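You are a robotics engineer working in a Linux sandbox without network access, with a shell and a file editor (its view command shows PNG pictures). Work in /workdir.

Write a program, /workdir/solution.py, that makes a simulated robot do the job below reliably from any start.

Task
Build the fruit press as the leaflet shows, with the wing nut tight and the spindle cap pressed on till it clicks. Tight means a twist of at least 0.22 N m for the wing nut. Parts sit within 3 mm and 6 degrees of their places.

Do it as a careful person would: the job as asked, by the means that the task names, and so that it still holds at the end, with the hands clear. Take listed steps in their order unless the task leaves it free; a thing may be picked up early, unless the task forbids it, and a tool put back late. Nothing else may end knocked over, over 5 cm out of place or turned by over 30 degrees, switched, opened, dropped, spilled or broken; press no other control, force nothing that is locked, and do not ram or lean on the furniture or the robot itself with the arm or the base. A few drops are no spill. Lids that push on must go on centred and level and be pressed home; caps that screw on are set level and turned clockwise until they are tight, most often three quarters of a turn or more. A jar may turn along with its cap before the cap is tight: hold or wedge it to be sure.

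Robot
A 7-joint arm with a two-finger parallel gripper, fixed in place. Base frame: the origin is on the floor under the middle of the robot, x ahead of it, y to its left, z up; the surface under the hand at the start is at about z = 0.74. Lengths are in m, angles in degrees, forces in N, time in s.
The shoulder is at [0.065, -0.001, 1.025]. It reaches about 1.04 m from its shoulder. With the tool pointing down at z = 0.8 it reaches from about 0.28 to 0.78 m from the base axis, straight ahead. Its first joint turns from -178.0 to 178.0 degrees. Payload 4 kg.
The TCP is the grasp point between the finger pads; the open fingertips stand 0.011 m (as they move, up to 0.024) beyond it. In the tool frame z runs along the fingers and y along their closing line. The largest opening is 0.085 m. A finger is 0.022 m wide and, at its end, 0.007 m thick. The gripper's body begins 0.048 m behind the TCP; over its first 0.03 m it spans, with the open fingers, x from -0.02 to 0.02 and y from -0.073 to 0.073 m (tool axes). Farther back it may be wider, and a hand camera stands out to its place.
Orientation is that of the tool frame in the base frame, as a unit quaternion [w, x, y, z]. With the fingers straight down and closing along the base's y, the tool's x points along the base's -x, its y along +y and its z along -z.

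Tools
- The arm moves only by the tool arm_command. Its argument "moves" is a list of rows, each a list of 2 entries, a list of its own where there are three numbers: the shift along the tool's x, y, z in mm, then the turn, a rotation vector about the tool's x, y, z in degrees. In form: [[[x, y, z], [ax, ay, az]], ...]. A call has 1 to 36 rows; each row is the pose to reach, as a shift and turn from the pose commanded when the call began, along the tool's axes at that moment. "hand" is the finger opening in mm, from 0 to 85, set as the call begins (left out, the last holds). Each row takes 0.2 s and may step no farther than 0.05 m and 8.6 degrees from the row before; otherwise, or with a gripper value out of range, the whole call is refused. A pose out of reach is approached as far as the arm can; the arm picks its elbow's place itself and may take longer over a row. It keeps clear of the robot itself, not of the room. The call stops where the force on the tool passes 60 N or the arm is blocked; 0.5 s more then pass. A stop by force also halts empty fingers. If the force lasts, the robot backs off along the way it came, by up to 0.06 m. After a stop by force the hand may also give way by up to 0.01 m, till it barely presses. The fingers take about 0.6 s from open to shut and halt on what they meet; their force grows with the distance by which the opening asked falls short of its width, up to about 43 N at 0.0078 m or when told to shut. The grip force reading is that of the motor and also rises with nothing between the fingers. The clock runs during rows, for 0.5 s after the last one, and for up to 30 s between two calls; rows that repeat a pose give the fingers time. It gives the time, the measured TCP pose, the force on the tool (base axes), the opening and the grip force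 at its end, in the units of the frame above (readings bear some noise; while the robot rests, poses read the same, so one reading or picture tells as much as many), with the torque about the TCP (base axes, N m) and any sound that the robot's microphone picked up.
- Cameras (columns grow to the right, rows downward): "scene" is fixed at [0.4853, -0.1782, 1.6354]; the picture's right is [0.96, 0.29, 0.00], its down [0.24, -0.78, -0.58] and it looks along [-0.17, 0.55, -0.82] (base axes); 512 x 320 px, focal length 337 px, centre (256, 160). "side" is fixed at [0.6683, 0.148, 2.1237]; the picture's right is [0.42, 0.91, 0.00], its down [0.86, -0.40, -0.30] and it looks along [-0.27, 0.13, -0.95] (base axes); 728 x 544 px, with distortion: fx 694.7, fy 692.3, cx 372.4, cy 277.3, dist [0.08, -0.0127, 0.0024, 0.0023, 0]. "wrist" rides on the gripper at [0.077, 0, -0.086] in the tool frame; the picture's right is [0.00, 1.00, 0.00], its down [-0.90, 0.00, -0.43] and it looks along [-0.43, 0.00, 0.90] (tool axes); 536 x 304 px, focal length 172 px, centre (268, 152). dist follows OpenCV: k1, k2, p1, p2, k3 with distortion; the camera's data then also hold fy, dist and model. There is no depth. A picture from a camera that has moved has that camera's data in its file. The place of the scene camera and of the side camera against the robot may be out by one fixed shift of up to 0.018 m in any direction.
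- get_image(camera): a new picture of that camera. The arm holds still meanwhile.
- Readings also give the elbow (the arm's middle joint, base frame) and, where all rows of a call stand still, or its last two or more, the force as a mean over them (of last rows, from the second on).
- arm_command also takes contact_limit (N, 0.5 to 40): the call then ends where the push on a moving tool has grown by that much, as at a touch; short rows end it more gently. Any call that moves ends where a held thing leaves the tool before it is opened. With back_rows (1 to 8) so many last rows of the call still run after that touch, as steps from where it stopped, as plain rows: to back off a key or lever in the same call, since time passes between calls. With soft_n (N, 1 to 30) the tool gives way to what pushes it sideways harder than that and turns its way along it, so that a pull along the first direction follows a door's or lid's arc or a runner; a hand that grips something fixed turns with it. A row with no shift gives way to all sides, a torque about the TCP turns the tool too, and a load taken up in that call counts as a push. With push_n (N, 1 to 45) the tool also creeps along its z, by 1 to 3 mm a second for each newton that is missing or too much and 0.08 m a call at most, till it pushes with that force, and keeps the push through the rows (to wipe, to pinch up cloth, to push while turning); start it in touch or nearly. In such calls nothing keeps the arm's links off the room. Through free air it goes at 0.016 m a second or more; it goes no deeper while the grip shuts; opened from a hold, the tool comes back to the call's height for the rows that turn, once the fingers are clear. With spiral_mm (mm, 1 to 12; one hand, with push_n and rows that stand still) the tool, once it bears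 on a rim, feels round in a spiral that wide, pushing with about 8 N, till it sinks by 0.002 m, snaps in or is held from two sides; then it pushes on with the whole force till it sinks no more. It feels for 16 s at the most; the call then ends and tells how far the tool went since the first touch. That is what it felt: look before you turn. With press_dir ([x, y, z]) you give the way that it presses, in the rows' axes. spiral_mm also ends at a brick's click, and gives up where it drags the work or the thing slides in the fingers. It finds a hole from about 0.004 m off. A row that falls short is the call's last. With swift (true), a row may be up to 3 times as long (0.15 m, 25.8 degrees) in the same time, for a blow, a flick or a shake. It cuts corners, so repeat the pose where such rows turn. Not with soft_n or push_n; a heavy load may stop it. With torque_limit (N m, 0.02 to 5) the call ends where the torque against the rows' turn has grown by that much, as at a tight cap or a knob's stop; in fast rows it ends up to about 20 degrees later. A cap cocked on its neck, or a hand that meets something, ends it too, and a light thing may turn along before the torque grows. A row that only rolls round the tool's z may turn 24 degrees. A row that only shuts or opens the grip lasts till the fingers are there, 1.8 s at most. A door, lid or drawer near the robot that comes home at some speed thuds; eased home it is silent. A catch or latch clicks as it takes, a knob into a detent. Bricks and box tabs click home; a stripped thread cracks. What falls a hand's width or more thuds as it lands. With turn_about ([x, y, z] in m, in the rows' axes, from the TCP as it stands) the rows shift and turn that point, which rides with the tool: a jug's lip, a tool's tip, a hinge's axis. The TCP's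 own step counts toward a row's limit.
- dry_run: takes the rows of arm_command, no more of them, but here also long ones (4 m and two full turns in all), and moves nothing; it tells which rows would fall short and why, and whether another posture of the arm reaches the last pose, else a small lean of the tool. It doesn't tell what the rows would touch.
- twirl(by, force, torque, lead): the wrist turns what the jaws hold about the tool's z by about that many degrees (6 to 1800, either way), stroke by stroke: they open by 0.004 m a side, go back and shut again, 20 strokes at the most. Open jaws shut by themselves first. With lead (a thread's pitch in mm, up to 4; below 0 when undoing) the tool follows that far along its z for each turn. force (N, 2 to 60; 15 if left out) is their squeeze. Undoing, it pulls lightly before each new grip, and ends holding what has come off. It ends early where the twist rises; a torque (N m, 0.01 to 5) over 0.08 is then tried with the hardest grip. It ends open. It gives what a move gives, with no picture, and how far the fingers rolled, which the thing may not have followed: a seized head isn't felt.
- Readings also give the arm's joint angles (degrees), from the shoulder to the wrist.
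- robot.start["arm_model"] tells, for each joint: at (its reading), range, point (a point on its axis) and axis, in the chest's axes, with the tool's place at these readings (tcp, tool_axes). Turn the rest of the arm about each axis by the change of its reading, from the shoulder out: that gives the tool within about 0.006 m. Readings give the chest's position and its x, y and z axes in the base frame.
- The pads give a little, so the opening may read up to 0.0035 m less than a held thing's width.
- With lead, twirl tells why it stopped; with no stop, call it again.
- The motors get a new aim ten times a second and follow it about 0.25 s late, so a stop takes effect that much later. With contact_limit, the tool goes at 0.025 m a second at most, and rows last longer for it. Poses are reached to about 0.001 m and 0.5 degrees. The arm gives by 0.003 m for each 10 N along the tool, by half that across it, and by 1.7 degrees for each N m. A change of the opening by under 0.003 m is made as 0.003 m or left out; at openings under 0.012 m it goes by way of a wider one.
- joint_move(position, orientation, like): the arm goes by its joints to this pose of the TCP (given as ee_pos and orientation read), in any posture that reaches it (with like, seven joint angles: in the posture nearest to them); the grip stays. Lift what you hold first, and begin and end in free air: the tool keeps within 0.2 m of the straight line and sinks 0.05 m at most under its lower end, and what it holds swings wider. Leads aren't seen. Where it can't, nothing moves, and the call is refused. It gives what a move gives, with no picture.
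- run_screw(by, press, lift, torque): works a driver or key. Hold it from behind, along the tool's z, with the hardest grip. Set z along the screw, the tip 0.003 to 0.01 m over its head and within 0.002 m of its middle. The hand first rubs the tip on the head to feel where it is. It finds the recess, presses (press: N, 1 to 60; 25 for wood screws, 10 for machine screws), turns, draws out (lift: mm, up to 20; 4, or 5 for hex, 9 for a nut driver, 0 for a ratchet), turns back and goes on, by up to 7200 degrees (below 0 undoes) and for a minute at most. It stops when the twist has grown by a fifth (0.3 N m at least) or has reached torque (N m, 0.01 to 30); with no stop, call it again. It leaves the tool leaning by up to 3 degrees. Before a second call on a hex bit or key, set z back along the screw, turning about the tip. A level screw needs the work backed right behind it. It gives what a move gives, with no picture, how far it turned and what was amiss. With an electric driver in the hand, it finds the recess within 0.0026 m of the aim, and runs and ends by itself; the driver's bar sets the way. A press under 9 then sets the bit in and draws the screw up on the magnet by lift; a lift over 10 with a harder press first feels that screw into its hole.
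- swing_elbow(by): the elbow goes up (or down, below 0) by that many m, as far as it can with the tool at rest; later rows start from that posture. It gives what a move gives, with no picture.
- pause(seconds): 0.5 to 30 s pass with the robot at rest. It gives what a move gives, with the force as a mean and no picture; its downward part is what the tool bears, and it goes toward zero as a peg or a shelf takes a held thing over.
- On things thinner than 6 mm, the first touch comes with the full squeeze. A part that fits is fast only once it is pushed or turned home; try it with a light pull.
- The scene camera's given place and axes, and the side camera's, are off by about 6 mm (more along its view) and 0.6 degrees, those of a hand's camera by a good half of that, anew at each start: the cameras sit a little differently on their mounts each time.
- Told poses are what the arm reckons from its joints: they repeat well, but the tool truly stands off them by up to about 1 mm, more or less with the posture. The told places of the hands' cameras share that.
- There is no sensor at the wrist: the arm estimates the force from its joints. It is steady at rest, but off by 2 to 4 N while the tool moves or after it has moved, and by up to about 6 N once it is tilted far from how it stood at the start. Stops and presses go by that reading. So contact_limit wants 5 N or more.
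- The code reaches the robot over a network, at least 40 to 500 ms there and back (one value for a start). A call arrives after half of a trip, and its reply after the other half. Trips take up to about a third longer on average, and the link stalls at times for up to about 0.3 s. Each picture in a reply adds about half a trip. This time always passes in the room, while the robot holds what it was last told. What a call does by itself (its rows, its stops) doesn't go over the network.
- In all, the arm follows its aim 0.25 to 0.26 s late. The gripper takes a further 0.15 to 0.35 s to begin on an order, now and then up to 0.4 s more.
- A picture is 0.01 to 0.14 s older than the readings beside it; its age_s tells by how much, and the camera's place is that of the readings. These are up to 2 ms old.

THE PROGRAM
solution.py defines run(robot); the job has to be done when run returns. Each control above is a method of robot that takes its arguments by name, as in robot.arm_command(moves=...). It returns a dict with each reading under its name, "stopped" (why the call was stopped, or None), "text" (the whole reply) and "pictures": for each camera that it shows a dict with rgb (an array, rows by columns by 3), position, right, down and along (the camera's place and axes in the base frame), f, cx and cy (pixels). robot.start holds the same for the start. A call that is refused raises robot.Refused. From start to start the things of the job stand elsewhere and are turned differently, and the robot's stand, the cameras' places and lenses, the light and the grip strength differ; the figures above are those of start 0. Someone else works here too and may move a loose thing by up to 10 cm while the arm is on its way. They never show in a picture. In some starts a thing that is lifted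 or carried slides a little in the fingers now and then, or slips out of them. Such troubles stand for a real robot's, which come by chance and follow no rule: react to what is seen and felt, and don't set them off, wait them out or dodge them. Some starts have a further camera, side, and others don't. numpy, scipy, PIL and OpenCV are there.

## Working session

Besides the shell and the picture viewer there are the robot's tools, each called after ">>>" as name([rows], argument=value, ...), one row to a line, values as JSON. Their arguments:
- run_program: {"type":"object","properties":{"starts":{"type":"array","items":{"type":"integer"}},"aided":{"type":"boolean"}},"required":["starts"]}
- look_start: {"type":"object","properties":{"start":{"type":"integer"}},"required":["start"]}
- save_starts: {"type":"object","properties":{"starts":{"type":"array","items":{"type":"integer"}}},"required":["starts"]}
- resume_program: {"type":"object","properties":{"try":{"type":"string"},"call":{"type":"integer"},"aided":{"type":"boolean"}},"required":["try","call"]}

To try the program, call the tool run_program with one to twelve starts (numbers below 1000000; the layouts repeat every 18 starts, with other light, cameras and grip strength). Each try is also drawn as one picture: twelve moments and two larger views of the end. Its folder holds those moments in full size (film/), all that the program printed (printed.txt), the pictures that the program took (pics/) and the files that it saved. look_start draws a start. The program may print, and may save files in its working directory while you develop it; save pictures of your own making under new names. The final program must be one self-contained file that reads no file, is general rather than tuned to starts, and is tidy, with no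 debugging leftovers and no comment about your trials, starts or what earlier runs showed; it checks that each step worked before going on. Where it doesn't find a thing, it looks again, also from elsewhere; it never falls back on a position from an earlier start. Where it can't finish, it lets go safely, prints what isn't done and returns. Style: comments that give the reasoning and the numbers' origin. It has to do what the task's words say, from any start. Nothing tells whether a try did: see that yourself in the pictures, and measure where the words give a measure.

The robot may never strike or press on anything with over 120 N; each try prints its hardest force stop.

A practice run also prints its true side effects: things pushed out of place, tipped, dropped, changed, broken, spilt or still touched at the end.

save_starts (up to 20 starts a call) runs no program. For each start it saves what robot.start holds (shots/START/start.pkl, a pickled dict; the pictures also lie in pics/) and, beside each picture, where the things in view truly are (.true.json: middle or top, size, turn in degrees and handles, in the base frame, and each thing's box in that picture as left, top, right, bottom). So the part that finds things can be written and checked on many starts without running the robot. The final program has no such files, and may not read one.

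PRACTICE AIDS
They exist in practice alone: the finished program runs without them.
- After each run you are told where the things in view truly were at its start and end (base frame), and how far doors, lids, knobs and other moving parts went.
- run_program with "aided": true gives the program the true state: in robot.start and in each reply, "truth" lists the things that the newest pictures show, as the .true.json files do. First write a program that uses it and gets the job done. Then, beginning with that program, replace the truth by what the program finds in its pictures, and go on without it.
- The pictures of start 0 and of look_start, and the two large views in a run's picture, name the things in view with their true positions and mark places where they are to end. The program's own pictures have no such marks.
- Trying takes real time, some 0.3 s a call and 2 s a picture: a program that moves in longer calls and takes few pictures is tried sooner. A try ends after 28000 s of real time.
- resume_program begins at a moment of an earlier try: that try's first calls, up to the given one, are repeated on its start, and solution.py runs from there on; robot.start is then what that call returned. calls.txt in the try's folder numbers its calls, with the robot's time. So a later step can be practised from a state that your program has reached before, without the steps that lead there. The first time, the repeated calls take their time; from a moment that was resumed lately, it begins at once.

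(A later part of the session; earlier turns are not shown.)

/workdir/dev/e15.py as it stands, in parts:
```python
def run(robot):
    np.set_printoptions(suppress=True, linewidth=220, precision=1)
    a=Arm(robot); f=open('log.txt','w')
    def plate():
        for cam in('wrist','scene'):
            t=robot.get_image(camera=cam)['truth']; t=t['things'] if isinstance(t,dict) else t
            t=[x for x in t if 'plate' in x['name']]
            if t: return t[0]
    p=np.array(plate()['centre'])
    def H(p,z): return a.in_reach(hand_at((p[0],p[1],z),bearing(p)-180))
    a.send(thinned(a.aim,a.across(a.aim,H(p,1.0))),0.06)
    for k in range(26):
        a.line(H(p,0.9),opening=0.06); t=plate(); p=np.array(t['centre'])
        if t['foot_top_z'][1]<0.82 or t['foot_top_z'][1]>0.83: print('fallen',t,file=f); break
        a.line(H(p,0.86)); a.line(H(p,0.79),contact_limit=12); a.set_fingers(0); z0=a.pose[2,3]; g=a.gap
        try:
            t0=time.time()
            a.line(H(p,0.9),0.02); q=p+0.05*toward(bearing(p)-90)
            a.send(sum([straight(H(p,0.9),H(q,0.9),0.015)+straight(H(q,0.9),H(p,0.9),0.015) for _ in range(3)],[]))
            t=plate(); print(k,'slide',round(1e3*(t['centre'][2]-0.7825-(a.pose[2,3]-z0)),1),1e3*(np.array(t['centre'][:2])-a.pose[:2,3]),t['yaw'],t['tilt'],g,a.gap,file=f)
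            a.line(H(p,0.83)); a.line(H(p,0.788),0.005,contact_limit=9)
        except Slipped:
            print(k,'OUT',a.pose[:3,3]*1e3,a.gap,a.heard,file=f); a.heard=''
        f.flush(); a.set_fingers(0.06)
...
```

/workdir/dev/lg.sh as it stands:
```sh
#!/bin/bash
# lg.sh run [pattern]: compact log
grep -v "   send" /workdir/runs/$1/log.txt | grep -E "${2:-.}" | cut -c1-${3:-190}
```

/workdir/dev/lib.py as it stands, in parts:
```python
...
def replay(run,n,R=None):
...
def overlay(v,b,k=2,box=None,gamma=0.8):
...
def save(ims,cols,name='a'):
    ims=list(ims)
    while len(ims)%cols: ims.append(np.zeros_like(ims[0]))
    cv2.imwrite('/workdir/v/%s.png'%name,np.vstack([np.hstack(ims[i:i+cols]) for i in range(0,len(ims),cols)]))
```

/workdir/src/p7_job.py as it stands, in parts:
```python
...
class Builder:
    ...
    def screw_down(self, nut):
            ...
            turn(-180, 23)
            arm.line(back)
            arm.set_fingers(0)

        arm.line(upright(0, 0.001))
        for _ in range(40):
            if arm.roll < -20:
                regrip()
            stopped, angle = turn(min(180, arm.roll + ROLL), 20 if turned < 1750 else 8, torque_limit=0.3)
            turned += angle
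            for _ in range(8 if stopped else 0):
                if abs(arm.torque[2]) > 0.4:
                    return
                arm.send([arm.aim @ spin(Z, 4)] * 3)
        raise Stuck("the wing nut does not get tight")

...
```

```bash
cd /workdir && (sed -n '/^243 /,/^256 /p' runs/019_start2/log.txt; echo ...; sed -n '/^305 /,$p' runs/019_start2/log.txt; echo; sed -n '/^181 /,/^186 /p' runs/019_start2/log.txt) | sed 's/contact_limit/cl/; s/torque_limit/tl/; s/d0.* j7/j7/' | cut -c1-200
```

```text
243 497.4  held nut 0.25 ([0.1, 0.5, 1.3], [-0.0, 0.0, 0.1]) [0.4435 0.527  0.9792] 0.4 
243 497.4  follow stand True share 0.54 ([0.1, 0.1, 0.0], [-0.0, -0.0, 0.5]) [0.4443 0.5268 0.8478] ([0.435, 0.518, 0.847], -46.0, 0, [0.74, 0.955])
244 500.6    send 9 None {'cl': 9} [0.4442, 0.5276, 0.9577] err [-0.6, 0.4, 4.4] 0.0 F [-1.2, -2.0, 3.7] Tz 0.09 gap 0.026 j7 -130/-116 j3 47 ['stopped in row 9: the force on the tool changed by as mu
245 501.5    send 1 None  [0.4441, 0.5277, 0.9577] err [-0.2, 0.9, 1.0] 0.1 F [-2.4, 0.2, 5.0] Tz 0.05 gap 0.026 j7 -131/-116 j3 47 
246 503.2    send 1 0.07  [0.4453, 0.5264, 0.9566] err [1.0, -0.4, -0.1] 0.2 F [-1.1, -1.6, 1.3] Tz 0.02 gap 0.0705 j7 -130/-116 j3 47 
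247 506.6    send 8 None  [0.4451, 0.5264, 0.956] err [-0.2, 0.0, -0.6] 0.7 F [-2.0, -1.4, 1.6] Tz -0.02 gap 0.0705 j7 50/36 j3 -45 
248 507.5    send 1 None  [0.444, 0.5266, 0.9562] err [-0.3, -0.2, -0.4] 0.4 F [-1.5, -1.3, 1.7] Tz 0.01 gap 0.0705 j7 49/36 j3 -45 
249 508.9    send 1 0  [0.4445, 0.5267, 0.9564] err [0.2, -0.1, -0.2] 0.5 F [-0.9, -0.5, 1.8] Tz 0.0 gap 0.026 j7 49/36 j3 -45 
250 512.3    send 9 None {'tl': 0.3} [0.4444, 0.5274, 0.9556] err [0.1, 0.6, -0.1] 0.3 F [-0.5, -1.0, 3.4] Tz -0.04 gap 0.026 j7 -131/-116 j3 49 
251 513.6    send 1 0.07  [0.4442, 0.5266, 0.9558] err [-0.1, -0.2, 0.1] 0.2 F [-1.1, -1.5, 2.2] Tz 0.08 gap 0.0705 j7 -130/-115 j3 49 
252 517.0    send 8 None  [0.4441, 0.5267, 0.9551] err [-0.1, 0.1, -0.7] 0.5 F [-0.6, -0.7, 1.9] Tz -0.06 gap 0.0705 j7 49/35 j3 -47 
253 517.8    send 1 None  [0.4442, 0.5267, 0.9556] err [-0.1, -0.1, -0.2] 0.6 F [-0.7, -0.6, 1.9] Tz -0.04 gap 0.0705 j7 49/35 j3 -47 
254 519.3    send 1 0  [0.4445, 0.527, 0.9559] err [0.2, 0.2, 0.1] 0.6 F [-0.3, -0.4, 1.8] Tz -0.07 gap 0.026 j7 49/35 j3 -47 
255 524.5    send 9 None {'tl': 0.3} [0.4444, 0.5272, 0.9549] err [0.1, 0.4, -0.0] 0.3 F [-2.0, -1.7, 0.7] Tz -0.1 gap 0.026 j7 -131/-117 j3 42 
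256 525.9    send 1 0.07  [0.4444, 0.5272, 0.9549] err [0.1, 0.4, -0.0] 0.3 F [-2.2, -1.8, 0.7] Tz -0.07 gap 0.0699 j7 -131/-117 j3 42 
...
305 641.2    send 23 None {'tl': 0.3} [0.4448, 0.5263, 0.946] err [0.5, -0.5, 0.4] 0.4 F [-2.9, -4.2, 1.5] Tz 0.13 gap 0.026 j7 -131/-137 j3 -19 
306 642.6    send 1 0.07  [0.4449, 0.5267, 0.9461] err [0.6, -0.1, 0.5] 0.2 F [-1.8, -1.4, 1.2] Tz 0.03 gap 0.0709 j7 -130/-137 j3 -19 
307 646.4    send 8 None  [0.4453, 0.5269, 0.9457] err [0.4, 0.2, -0.4] 0.4 F [-0.6, -2.5, 0.2] Tz 0.03 gap 0.0709 j7 50/34 j3 -50 
308 647.2    send 1 None  [0.4439, 0.5272, 0.9454] err [-0.4, 0.4, -0.7] 0.2 F [0.5, -2.3, 0.9] Tz -0.02 gap 0.0709 j7 50/34 j3 -50 
309 648.8    send 1 0  [0.4444, 0.5273, 0.9457] err [0.1, 0.5, -0.4] 0.1 F [1.5, -1.5, 1.0] Tz 0.0 gap 0.026 j7 50/34 j3 -50 
310 651.6    send 23 None {'tl': 0.3} [0.4445, 0.5268, 0.9458] err [0.2, -0.0, 0.6] 138.4 F [-2.1, -3.6, 1.5] Tz -0.18 gap 0.0241 j7 8/-6 j3 -44 ['stopped in row 7: the torque grew by the amount asked
311 652.8    send 3 None  [0.4445, 0.5268, 0.9458] err [0.0, 0.0, 0.0] 1.1 F [-1.4, -3.7, 2.3] Tz 0.3 gap 0.0241 j7 5/-9 j3 -44 
312 654.1    send 3 None  [0.4445, 0.5268, 0.9458] err [0.0, 0.0, 0.0] 1.3 F [-0.8, -2.4, 1.6] Tz 0.34 gap 0.0241 j7 1/-13 j3 -43 
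313 655.3    send 3 None  [0.4445, 0.5268, 0.9458] err [0.0, 0.0, 0.0] 1.1 F [-1.9, -1.1, 1.8] Tz 0.4 gap 0.0244 j7 -3/-16 j3 -42 
314 656.5    send 3 None  [0.4444, 0.5267, 0.9457] err [-0.1, -0.1, -0.1] 1.3 F [-1.9, -0.6, 1.9] Tz 0.51 gap 0.0244 j7 -7/-20 j3 -42 
315 657.8    send 1 0.036000000000000004  [0.4444, 0.5267, 0.9458] err [-0.1, -0.1, 0.0] 0.6 F [-2.2, -1.2, 1.9] Tz 0.05 gap 0.0356 j7 -7/-21 j3 -42 
316 659.4    send 5 None  [0.4446, 0.5273, 0.9993] err [0.1, 0.5, -0.5] 0.6 F [-0.3, -1.5, 0.2] Tz -0.02 gap 0.0356 j7 -7/-18 j3 -41 
317 659.4  follow stand True share 0.55 ([-0.1, -0.3, -0.0], [0.0, 0.0, -0.1]) [0.4441 0.5266 0.8478] ([0.435, 0.518, 0.847], -46.0, 0, [0.74, 0.955])
317 659.4 SEATED nut True 0.42 [0.4441 0.5266 0.9331] 
317 659.4 PLAN cap cost 1.1 pitch 0 [0.579 0.368 0.74 ]
318 664.0    send 13 0.045  [0.5801, 0.3692, 0.7995] err [1.2, 0.8, -0.2] 0.5 F [-3.1, -1.3, 2.2] Tz 0.02 gap 0.0449 j7 25/4 j3 -42 
319 664.0  follow cap True share (0.72, 0.79) ([-0.8, -0.7, 0.0], [0.0, 0.0, 0.0]) [0.5781 0.3677 0.749 ] 
320 666.5    send 8 None {'cl': 9} [0.5782, 0.368, 0.767] err [0.1, 0.3, 0.4] 0.1 F [-3.0, -2.2, 2.7] Tz 0.1 gap 0.0449 j7 25/2 j3 -42 
321 668.4    send 1 0  [0.5782, 0.3679, 0.7672] err [0.1, 0.2, 0.6] 0.1 F [-3.0, -2.2, 2.6] Tz 0.09 gap 0.0204 j7 25/2 j3 -42 
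322 669.4    send 2 None  [0.5783, 0.3685, 0.7908] err [0.2, 0.8, 0.2] 0.1 F [-2.4, -2.3, -0.4] Tz -0.01 gap 0.0204 j7 25/3 j3 -42 
323 673.1    send 15 None  [0.4438, 0.5268, 0.9935] err [-0.3, 0.0, 1.0] 0.4 F [-0.6, -1.7, 1.6] Tz 0.08 gap 0.0204 j7 35/23 j3 -47 
324 673.1  held cap 0.56 ([0.2, -0.1, 0.8], [-0.0, -0.6, -0.0]) [0.4437 0.5265 0.9761] 0.4 
324 673.1  follow stand True share 0.53 ([0.3, 0.2, 0.0], [0.0, 0.0, -0.1]) [0.4444 0.5265 0.8478] ([0.435, 0.518, 0.847], -46.0, 0, [0.74, 0.955])
325 675.4    send 6 None {'cl': 9} [0.4448, 0.5263, 0.9807] err [0.2, -0.5, 12.0] 0.2 F [-0.7, -3.3, 2.8] Tz -0.03 gap 0.0204 j7 35/22 j3 -47 ['stopped in row 6: the force on the tool changed by as mu
326 676.2    send 1 None  [0.4444, 0.5268, 0.9914] err [-0.4, 0.5, -0.3] 0.5 F [-1.1, -3.0, 1.4] Tz -0.05 gap 0.0204 j7 35/23 j3 -46 
327 676.2  held cap 0.57 ([0.0, -0.0, 0.1], [-0.0, -0.5, -0.0]) [0.4443 0.5266 0.9741] 0.8 
327 676.2  follow stand True share 0.54 ([0.0, -0.1, -0.0], [-0.0, -0.0, 0.0]) [0.4444 0.5265 0.8478] ([0.435, 0.518, 0.847], -46.0, 0, [0.74, 0.955])
328 678.2    send 5 None {'cl': 9} [0.4452, 0.5263, 0.9806] err [0.6, -0.5, 12.0] 0.2 F [-0.5, -2.4, 4.6] Tz 0.04 gap 0.0204 j7 35/22 j3 -46 ['stopped in row 5: the force on the tool changed by as muc
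329 679.1    send 1 None  [0.4455, 0.5265, 0.9915] err [0.3, 0.2, -0.1] 0.2 F [-0.1, -1.3, 0.6] Tz -0.04 gap 0.0204 j7 35/23 j3 -46 
330 679.1  held cap 0.55 ([-0.1, -0.6, -0.0], [-0.0, -0.2, -0.0]) [0.4448 0.5264 0.9742] 0.9 
330 679.1  follow stand True share 0.53 ([-0.2, -0.0, -0.0], [0.0, 0.0, -0.1]) [0.4442 0.5266 0.8478] ([0.435, 0.518, 0.847], -46.0, 0, [0.74, 0.955])
331 681.3    send 5 None {'cl': 9} [0.4444, 0.5256, 0.9732] err [-0.6, -0.2, 4.6] 0.0 F [-1.0, -1.9, 4.0] Tz -0.04 gap 0.0204 j7 35/22 j3 -46 ['stopped in row 5: the force on the tool changed by as mu
332 682.3    send 2 None  [0.4443, 0.5257, 0.9732] err [-0.1, 0.1, 1.5] 0.2 F [-1.1, -2.0, 6.2] Tz -0.04 gap 0.0204 j7 35/22 j3 -46 
333 683.3    send 2 None  [0.4443, 0.5257, 0.9731] err [-0.1, 0.1, 2.9] 0.2 F [-1.1, -2.1, 7.5] Tz -0.04 gap 0.0204 j7 35/22 j3 -46 
334 684.4    send 2 None  [0.4443, 0.5257, 0.9731] err [-0.1, 0.1, 4.4] 0.2 F [-1.2, -2.1, 8.7] Tz -0.05 gap 0.0204 j7 35/22 j3 -46 
335 685.4    send 2 None  [0.4443, 0.5257, 0.973] err [-0.1, 0.1, 5.8] 0.2 F [-1.4, -2.5, 11.1] Tz -0.05 gap 0.0204 j7 35/22 j3 -46 
336 686.4    send 2 None  [0.4444, 0.5257, 0.9729] err [0.0, 0.1, 7.2] 0.4 F [-1.5, -2.8, 12.4] Tz -0.05 gap 0.0204 j7 35/22 j3 -46 
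337 687.5    send 2 None  [0.4445, 0.5256, 0.9719] err [0.1, 0.0, 7.7] 0.2 F [-1.8, -3.9, 14.5] Tz -0.01 gap 0.0208 j7 35/22 j3 -46 ['heard: snap']
338 688.3    send 1 None  [0.4445, 0.5258, 0.972] err [0.0, 0.2, -0.9] 0.3 F [-2.0, -4.2, 2.3] Tz -0.03 gap 0.0208 j7 35/22 j3 -46 
339 689.5    send 1 0.033  [0.4444, 0.5262, 0.9719] err [-0.1, 0.6, -1.0] 0.3 F [-1.2, -1.0, 2.6] Tz 0.02 gap 0.0335 j7 35/22 j3 -46 
340 690.8    send 3 None  [0.4444, 0.526, 1.0028] err [-0.1, 0.4, -0.1] 0.3 F [-0.9, -2.5, 1.4] Tz 0.02 gap 0.0335 j7 35/24 j3 -45 
341 690.8  follow stand True share 0.53 ([0.3, -0.1, 0.0], [-0.0, -0.0, 0.1]) [0.4444 0.5263 0.8478] ([0.435, 0.518, 0.847], -46.0, 0, [0.74, 0.955])
341 690.8 SEATED cap True 0.73 [0.4444 0.5263 0.9543] 
342 692.9    send 5 None  [0.4442, 0.5264, 1.0521] err [-0.3, 0.8, -0.8] 0.3 F [-0.9, -1.7, 1.6] Tz 0.03 gap 0.0335 j7 35/29 j3 -43 
342 692.9 END

181 354.6  held hoop 0.45 ([-0.6, -0.1, -0.4], [0.2, 1.1, -0.1]) [0.4437 0.5259 0.8969] 1.2 ([0.444, 0.526, 0.895], 79.0, 3, [0.882, 0.908])
181 354.6  follow stand True share 0.65 ([0.1, -0.0, 0.0], [-0.0, -0.0, 0.0]) [0.4442 0.5263 0.8478] ([0.435, 0.518, 0.847], -46.0, 0, [0.74, 0.955])
182 357.1    send 7 None {'cl': 9} [0.3864, 0.5064, 0.8966] err [-0.3, 0.8, 3.3] 0.8 F [-0.7, -2.8, 5.7] Tz 0.01 gap 0.0156 j7 -96/-82 j3 30 
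183 358.7    send 1 0.024  [0.3863, 0.5059, 0.8966] err [-0.4, 0.3, 3.3] 0.8 F [-0.5, -3.5, 2.1] Tz -0.05 gap 0.0244 j7 -96/-82 j3 30 
184 359.9    send 3 None  [0.3867, 0.506, 0.9267] err [-0.0, 0.4, 0.4] 0.3 F [-0.5, -2.0, 0.7] Tz -0.09 gap 0.0244 j7 -101/-86 j3 32 
185 359.9  follow stand True share 0.58 ([-0.3, 0.1, -0.0], [-0.0, -0.0, 0.0]) [0.4441 0.5266 0.8478] ([0.435, 0.518, 0.847], -46.0, 0, [0.74, 0.955])
185 359.9 SEATED hoop True 0.58 [0.4441 0.5266 0.8728] ([0.445, 0.527, 0.872], 78.0, 0, [0.864, 0.881])
185 359.9 PLAN plate cost 2.7 pitch 38 [0.67  0.153 0.74 ]
186 365.5    send 19 0.048  [0.6657, 0.1479, 0.8676] err [-1.0, 0.0, -0.9] 0.1 F [-2.7, -0.3, 2.2] Tz -0.08 gap 0.0484 j7 -75/-65 j3 37 
```

```bash
cd /workdir/dev && ./lg.sh 019_start7 "SEATED|follow (hoop|plate|block|collar|nut|cap|disc)" 130 | grep -v stave; cat > t13.py <<'EOF'
from lib import *
ims=[]
for run,n in [('019_start7',n) for n in (205,210,216,221,300,305)]+[('019_start2',n) for n in (227,232,238,243,319,324)]:
    v,b=replay(run,n); im=overlay(v,b,6,(233,145,303,235),0.55).copy(); cv2.putText(im,run[4:]+' %d'%n,(4,20),0,0.7,(255,0,255),2); ims.append(im)
save(ims,4)
EOF
python3 t13.py
```

```text
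 20  62.9  follow disc True share (0.57, 0.74) ([-0.1, 0.5, 0.0], [0.0, 0.0, 0.0]) [0.1937 0.414  0.752 ] ([0.194, 0.414, 0.752], 
 30  87.6 SEATED disc True 0.86 [0.438  0.4826 0.7941] ([0.438, 0.483, 0.794], -42.0, 0, [0.782, 0.806])
172 333.0  follow hoop True share (0.37, 0.48) ([0.5, -1.5, 0.0], [0.0, 0.0, 0.0]) [0.1043 0.7626 0.7485] ([0.104, 0.764, 0.748], 
181 348.5 SEATED hoop True 0.72 [0.4369 0.483  0.8726] ([0.438, 0.484, 0.872], 159.0, 0, [0.864, 0.881])
183 354.4  follow plate True share (0.5, 0.72) ([-0.7, 0.6, 0.0], [0.0, 0.0, 0.0]) [0.6518 0.1147 0.7825] ([0.652, 0.115, 0.782], 
192 378.1 SEATED plate True 0.67 [0.4365 0.4833 0.8486] ([0.437, 0.483, 0.848], 23.0, 0, [0.806, 0.891])
194 382.8  follow block True share (0.86, 0.78) ([-0.5, -0.1, 0.0], [0.0, 0.0, -0.2]) [0.7309 0.3082 0.75  ] ([0.731, 0.309, 0.75]
203 400.4 SEATED block True 0.88 [0.4368 0.4833 0.9011] ([0.437, 0.484, 0.901], 136.0, 0, [0.891, 0.911])
205 405.2  follow collar True share (0.52, 0.66) ([0.3, -0.0, 0.0], [0.0, 0.0, 0.0]) [0.3103 0.3402 0.745 ] ([0.31, 0.341, 0.745],
214 420.6 SEATED collar True 0.79 [0.4371 0.4832 0.9161] ([0.437, 0.484, 0.916], 113.0, 0, [0.911, 0.921])
216 424.4  follow nut True share (0.49, 0.55) ([0.7, -0.1, 0.0], [0.0, 0.0, -0.8]) [0.3656 0.2343 0.7518] 
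298 589.7 SEATED nut True 0.47 [0.4372 0.4829 0.9329] 
300 594.3  follow cap True share (0.64, 0.74) ([2.5, 0.4, 0.0], [0.0, 0.0, 0.0]) [0.2568 0.2971 0.749 ] 
310 610.1 SEATED cap True 0.72 [0.4369 0.4832 0.9541] 
```

View /workdir/v/a.png

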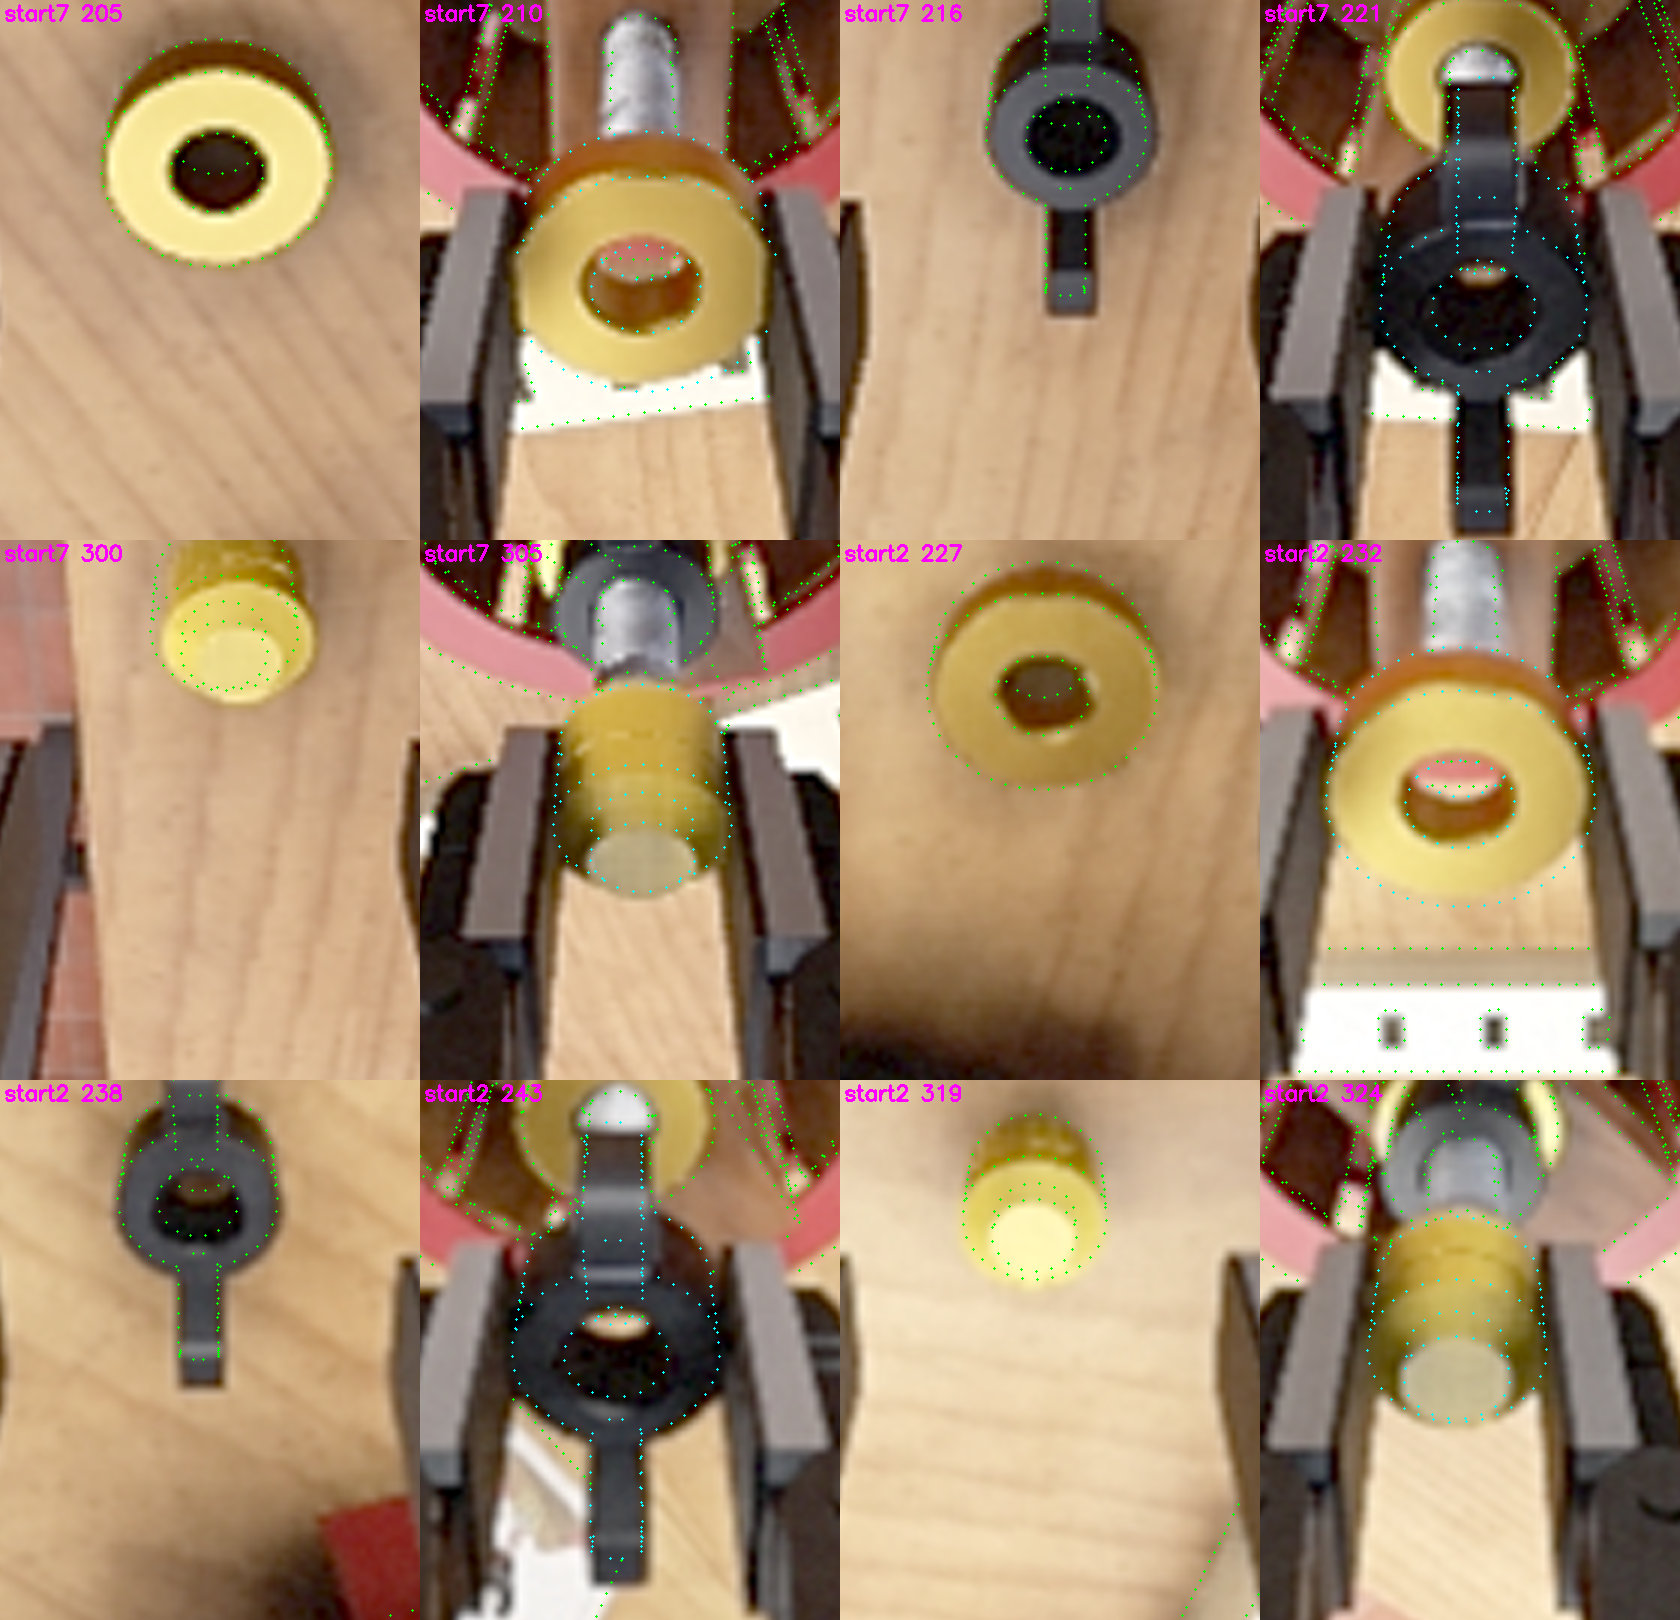

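```bash
cd /workdir; ls; ls dev src; wc -l src/*; cat mk.sh; cat src/p1*
```

```text
dev
mk.sh
pics
runs
shots
solution.py
src
start0
v
dev:
base.py
cal.pkl
cal0.npy
e1.py
e10.py
e11.py
e12.py
e13.py
e14.py
e15.py
e2.py
e3.py
e4.py
e5.py
e6.py
e7.py
e8.py
e9.py
ed.py
hand.py
hook.py
lg.sh
lib.py
m1.py
m1b.py
m2.py
m3.py
m4.py
m5.py
meas.py
ov.py
t1.py
t10.py
t11.py
t12.py
t13.py
t14.py
t2.py
t3.py
t4.py
t5.py
t6.py
t7.py
t8.py
t9.py
v1.py
v2.py

src:
p1_geometry.py
p2_shapes.py
p3_vision.py
p4_arm.py
p5_bench.py
p6_plan.py
p7_job.py
  230 src/p1_geometry.py
   82 src/p2_shapes.py
  336 src/p3_vision.py
  134 src/p4_arm.py
  191 src/p5_bench.py
  106 src/p6_plan.py
  189 src/p7_job.py
 1268 total
#!/bin/bash
# mk.sh [extra files...]: builds solution.py from the sources
cd /workdir; cat src/p[0-9]*.py "$@" > solution.py; python3 -c "import ast;ast.parse(open('solution.py').read())" && wc -l solution.py
"""Builds the fruit press as its leaflet shows.

Order of the leaflet: drain disc, six staves on the side away from the spout, the other six,
hoop, pressing plate, block (across the spout's direction), thrust collar, wing nut, cap.

Everything is found with the wrist camera.  A sweep over the bench finds the parts by colour and
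shape; just before each grip and each insertion a close picture is matched to the parts' edges.
Grips and paths are chosen against a model of the hand, the arm's reach and all things seen.

Lengths are in m and angles in degrees.  Poses are 4 x 4 matrices in the base frame.
"""
import copy
import functools

import cv2
import numpy as np
from numpy.linalg import inv, norm
from scipy.optimize import linear_sum_assignment
from scipy.spatial import KDTree
from scipy.spatial.transform import Rotation

X, Y, Z = np.eye(3)


# ---------------------------------------------------------------------------------------- poses

def shift(x=0.0, y=0.0, z=0.0):
    T = np.eye(4)
    T[:3, 3] = x, y, z
    return T


def spin(axis, angle=1.0):
    T = np.eye(4)
    T[:3, :3] = cv2.Rodrigues(np.radians(angle) * np.asarray(axis, float))[0]
    return T


def about(point, T):
    """The motion T, made about a point instead of the origin."""
    return shift(*point) @ T @ shift(*-np.asarray(point))


def nudge(x):
    """A small motion from three shifts and a rotation vector."""
    return shift(*x[:3]) @ spin(x[3:6])


def carry(T, points):
    return np.asarray(points) @ T[:3, :3].T + T[:3, 3]


def turn_between(A, B):
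    """Rotation vector from pose A to pose B, in A's axes."""
    return Rotation.from_matrix(A[:3, :3].T @ B[:3, :3]).as_rotvec(degrees=True)


def apart(A, B):
    return norm(A[:3, 3] - B[:3, 3])


def wrap(angle, period=360):
    return (angle + period / 2) % period - period / 2


def bearing(v):
    return np.degrees(np.arctan2(v[1], v[0]))


def toward(angle):
    return np.array([np.cos(np.radians(angle)), np.sin(np.radians(angle)), 0.0])


def tilt_of(T):
    return np.degrees(np.arccos(np.clip(T[2, 2], -1, 1)))


def tipping(a, b):
    """The shortest rotation vector that takes the unit vector a to b."""
    axis = np.cross(a, b)
    return axis / max(norm(axis), 1e-12) * np.degrees(np.arctan2(norm(axis), a @ b))


def steps(low, high, step):
    """Middles of equal pieces, none longer than step, from low to high."""
    n = max(1, int(np.ceil((high - low) / step)))
    return low + (np.arange(n) + 0.5) * (high - low) / n


def ticks(low, high, step):
    """Evenly spaced values from low to high, both included, no more than step apart."""
    return np.linspace(low, high, max(1, int(np.ceil(abs(high - low) / step - 1e-9))) + 1)


def grid(*axes):
    return np.stack(np.meshgrid(*axes, indexing="ij"), -1).reshape(-1, len(axes))


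def circle(radius, z, step):
    a = steps(0, 2 * np.pi, min(0.5, step / max(radius, 1e-6)))
    return np.c_[radius * np.cos(a), radius * np.sin(a), np.full(len(a), z)]


# --------------------------------------------------------------------------------------- solids
# Things are lists of boxes and tubes.  The same solids give the edges to match in a picture,
# tell what hides what, and keep the hand off things.

class Solid:
    SKIN = 0.0003    # a solid must not hide its own edges, so rays meet it this much inside
    hollow = False   # a pocket or bore: only its mouth is seen, and it is in nothing's way

    def moved(self, T):
        other = copy.copy(self)
        other.set(T @ self.at)
        return other

    def set(self, at):
        self.at, self.back = at, inv(at)
        extent = abs(at[:3, :3]) @ self.corner
        self.low, self.high = at[:3, 3] - extent, at[:3, 3] + extent

    def distance(self, points):
        q = self.outside(carry(self.back, points))
        return norm(np.maximum(q, 0), axis=-1) + np.minimum(q.max(-1), 0)

    def hides(self, points, eye):
        start = carry(self.back, points)
        ray = carry(self.back, eye) - start
        return self.crossed(start, np.where(abs(ray) < 1e-9, 1e-9, ray))

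    def edges(self, eye, step):
        points, along = self.local_edges(carry(self.back, eye), step)
        return carry(self.at, points), along @ self.at[:3, :3].T

    def surface(self, step):
        return carry(self.at, self.local_surface(step))


class Box(Solid):
    def __init__(self, size, at, colour=None, hollow=False):
        self.half = self.corner = np.array(size) / 2
        self.colour, self.hollow, self.bound = colour, hollow, norm(self.half)
        self.set(at)

    def outside(self, p):
        return abs(p) - self.half

    def crossed(self, start, ray):
        half = self.half - self.SKIN
        a, b = (-half - start) / ray, (half - start) / ray
        return np.maximum(np.minimum(a, b).max(1), 0) < np.minimum(np.maximum(a, b).min(1), 1)

    def local_edges(self, eye, step):
        points, along = [], []
        for k, half in enumerate(self.half):
            axes = [[-h, h] for h in self.half]
            axes[k] = steps(-half + 0.0015, half - 0.0015, step)   # corners are blurred
            points.append(grid(*axes))
            along.append(np.tile(np.eye(3)[k], (len(points[-1]), 1)))
        points, along = np.vstack(points), np.vstack(along)
        keep = (points[:, 2] == self.half[2]) | (not self.hollow)
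        return points[keep], along[keep]

    def local_surface(self, step):
        p = grid(*[ticks(-h, h, step) for h in self.half])
        return p[(abs(p) > self.half - 1e-9).any(1)]


class Tube(Solid):
    """A cylinder along z, with or without a bore."""

    def __init__(self, radius, low, high, colour=None, bore=0.0, hollow=False, at=shift()):
        self.radius, self.bore, self.half = radius, bore, (high - low) / 2
        self.colour, self.hollow, self.bound = colour, hollow, np.hypot(radius, self.half)
        self.corner = np.array([radius, radius, self.half])
        self.set(at @ shift(z=(low + high) / 2))

    def outside(self, p):
        r = np.hypot(p[..., 0], p[..., 1])
        side = np.maximum(r - self.radius, self.bore - r) if self.bore else r - self.radius
        return np.stack([side, abs(p[..., 2]) - self.half], -1)

    def crossed(self, start, ray):
        def within(radius):
            a = (ray[:, :2] ** 2).sum(1)
            middle = -(start[:, :2] * ray[:, :2]).sum(1) / a
            half = np.sqrt(np.maximum(middle ** 2 - ((start[:, :2] ** 2).sum(1) - radius ** 2) / a, 0))
            return middle - half, middle + half

        ends = (np.array([[-1], [1]]) * (self.half - self.SKIN) - start[:, 2]) / ray[:, 2]
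        enter, leave = within(self.radius - self.SKIN)
        enter = np.maximum(np.maximum(enter, ends.min(0)), 0)
        leave = np.minimum(np.minimum(leave, ends.max(0)), 1)
        open_from, open_to = within(self.bore + self.SKIN if self.bore else 0)
        return (enter < leave) & ((enter < open_from) | (leave > open_to))

    def local_edges(self, eye, step):
        rims = [(self.radius, self.half)]
        if not self.hollow:
            rims += [(self.radius, -self.half)] + [(self.bore, s * self.half) for s in (1, -1) if self.bore]
        points = np.vstack([circle(r, z, step) for r, z in rims])
        along = np.cross(Z, points)
        along /= norm(along, axis=1)[:, None]
        if not self.hollow and norm(eye[:2]) > self.radius and self.half > 0.003:
            # the two lines where the side turns away from the eye
            opening = np.degrees(np.arccos(self.radius / norm(eye[:2])))
            heights = steps(-self.half + 0.0015, self.half - 0.0015, step)[:, None] * Z
            for side in (1, -1):
                points = np.vstack([points, self.radius * toward(bearing(eye) + side * opening) + heights])
                along = np.vstack([along, np.tile(Z, (len(heights), 1))])
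        return points, along

    def local_surface(self, step):
        rings = [(r, z) for r in ticks(self.bore, self.radius, step) for z in (-self.half, self.half)]
        rings += [(self.radius, z) for z in ticks(-self.half, self.half, step)[1:-1]]
        return np.vstack([circle(r, z, step) for r, z in rings])


def placed(shape, T):
    return [solid.moved(T) for solid in shape]


def hidden(points, eye, solids):
    out = np.zeros(len(points), bool)
    for solid in solids:
        if not solid.hollow and len(points):
            out |= solid.hides(points, eye)
    return out
```

```bash
cd /workdir; cat src/p2*
```

```text
# ------------------------------------------------------------------------------ the press's kit
# Sizes were measured in close pictures and by touch.  Each thing's origin is the middle of its
# underside, with z up when it stands as it does in the press.

BENCH = 0.74
SLOT_CIRCLE, SLOT_MOUTH, SLOT_FLOOR = 0.058, 0.056, 0.042
SPINDLE_TOP = 0.215
STAVE = np.array([0.010, 0.022, 0.095])   # x is its thickness, which is radial in the press
RACK_PITCH, RACK_FLOOR, RACK_TOP = 0.044, 0.006, 0.020

# Places of the staves in the stand's frame, whose -y is the spout.  The leaflet begins with
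# the first six.
SLOTS = [spin(Z, 30 * k) @ shift(SLOT_CIRCLE, 0, SLOT_FLOOR) for k in range(12)]
POCKETS = [shift((k - 2.5) * RACK_PITCH, 0, RACK_FLOOR) for k in range(6)]


def socket(seat):
    """The hole for a stave: 14 mm deep, with 0.5 mm of play all round."""
    return Box((0.011, 0.023, 0.014), seat @ shift(z=0.007), hollow=True)


SHAPES = {
    "stand": [Tube(0.092, 0.030, 0.060, "red", bore=0.0885),
              Tube(0.0885, 0.030, 0.040, "red"),
              Tube(0.070, 0.040, SLOT_MOUTH, "red", bore=0.048),
              Box((0.024, 0.028, 0.012), shift(0, -0.106, 0.044), "red"),
              Tube(0.005, 0.040, SPINDLE_TOP)] + [socket(s) for s in SLOTS],
    "leaflet": [Box((0.330, 0.416, 0.004), shift(z=0.147) @ spin(Y, -60), "pale")],
    "rack": [Box((0.264, 0.053, RACK_TOP), shift(z=RACK_TOP / 2), "pale")] + [socket(p) for p in POCKETS],
    "stave": [Box(STAVE - chamfer, shift(z=STAVE[2] / 2), "wood") for chamfer in ((0, 0, 0.003), (0.003, 0.003, 0))],
    "disc": [Tube(0.045, 0, 0.003, "pale"), Tube(0.012, 0.003, 0.024, "pale", bore=0.0065)],
    "hoop": [Tube(0.069, 0, 0.013, "red", bore=0.065), Tube(0.069, 0.013, 0.017, "red", bore=0.053)],
    "plate": [Tube(0.050, 0, 0.015), Tube(0.012, 0.015, 0.085, "black", bore=0.0065)],
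    "block": [Box((0.080, 0.032, 0.020), shift(z=0.010), "wood"), Tube(0.0065, 0, 0.020, hollow=True)],
    "collar": [Tube(0.016, 0, 0.010, "brass", bore=0.0065)],
    "nut": [Tube(0.012, 0, 0.014, "black", bore=0.006)]
    + [Box((0.016, 0.006, 0.014), spin(Z, a) @ shift(0.0185, 0, 0.0135) @ spin(Y, -30), "black") for a in (0, 180)],
    "cap": [Tube(0.0105, 0, 0.0135, "yellow"), Tube(0.006, 0.0135, 0.018, "yellow")],
}


# ------------------------------------------------------------------------------------- the hand

def fingertip(gap):
    """How far the tips stand beyond the TCP.  The fingers swing on links 57 mm long, which
    gives the stated 11 mm when open and 24 mm when shut."""
    return np.sqrt(0.0571 ** 2 - (gap / 2 - 0.0055) ** 2) - 0.0328


def hand_shape(gap):
    """The gripper, its camera and the wrist in the tool frame, as seen in the fixed cameras."""
    def box(x, y, z):
        return Box([b - a for a, b in (x, y, z)], shift(*[(a + b) / 2 for a, b in (x, y, z)]))

    def link(a, b, width):
        run = np.subtract(b, a)
        at = shift(0, *np.add(a, b) / 2) @ spin(X, np.degrees(np.arctan2(run[1], run[0])))
        return Box((width, norm(run) + 0.008, 0.012), at)

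    y, tip = gap / 2, fingertip(gap)
    swing = np.radians(40.4) - np.arcsin((y - 0.0055) / 0.0571)
    knee = 0.0306 + 0.0317 * np.cos(swing - 0.12), -0.0838 + 0.0317 * np.sin(swing - 0.12)
    finger = [box((-0.011, 0.011), (y, y + 0.007), (tip - 0.0375, tip)),
              box((-0.0065, 0.0065), (y + 0.007, y + 0.013), (tip - 0.0375, tip - 0.006)),
              link((y + 0.0072, tip - 0.0445), (y + 0.0251, tip - 0.051), 0.027),
              link((0.0127, -0.0773), (y + 0.0072, tip - 0.0445), 0.039),
              link((y + 0.0251, tip - 0.051), knee, 0.027),
              link((0.0306, -0.0838), knee, 0.027)]
    body = [box((-0.02, 0.02), (-0.02, 0.02), (-0.078, -0.048)),
            box((-0.03, 0.03), (-0.0375, 0.0375), (-0.096, -0.078)),
            Tube(0.0375, -0.140, -0.096), Tube(0.047, -0.355, -0.140),
            box((-0.054, -0.033), (-0.017, 0.017), (-0.125, -0.085)),
            box((0.0375, 0.079), (-0.045, 0.045), (-0.178, -0.128)),
            box((0.0675, 0.0975), (-0.022, 0.022), (-0.128, -0.083))]
    return finger + placed(finger, spin(Z, 180)) + body


def hand_in_view(gap):
    """What of the hand its own camera sees: the fingers and the palm."""
    return hand_shape(gap)[:14]
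```

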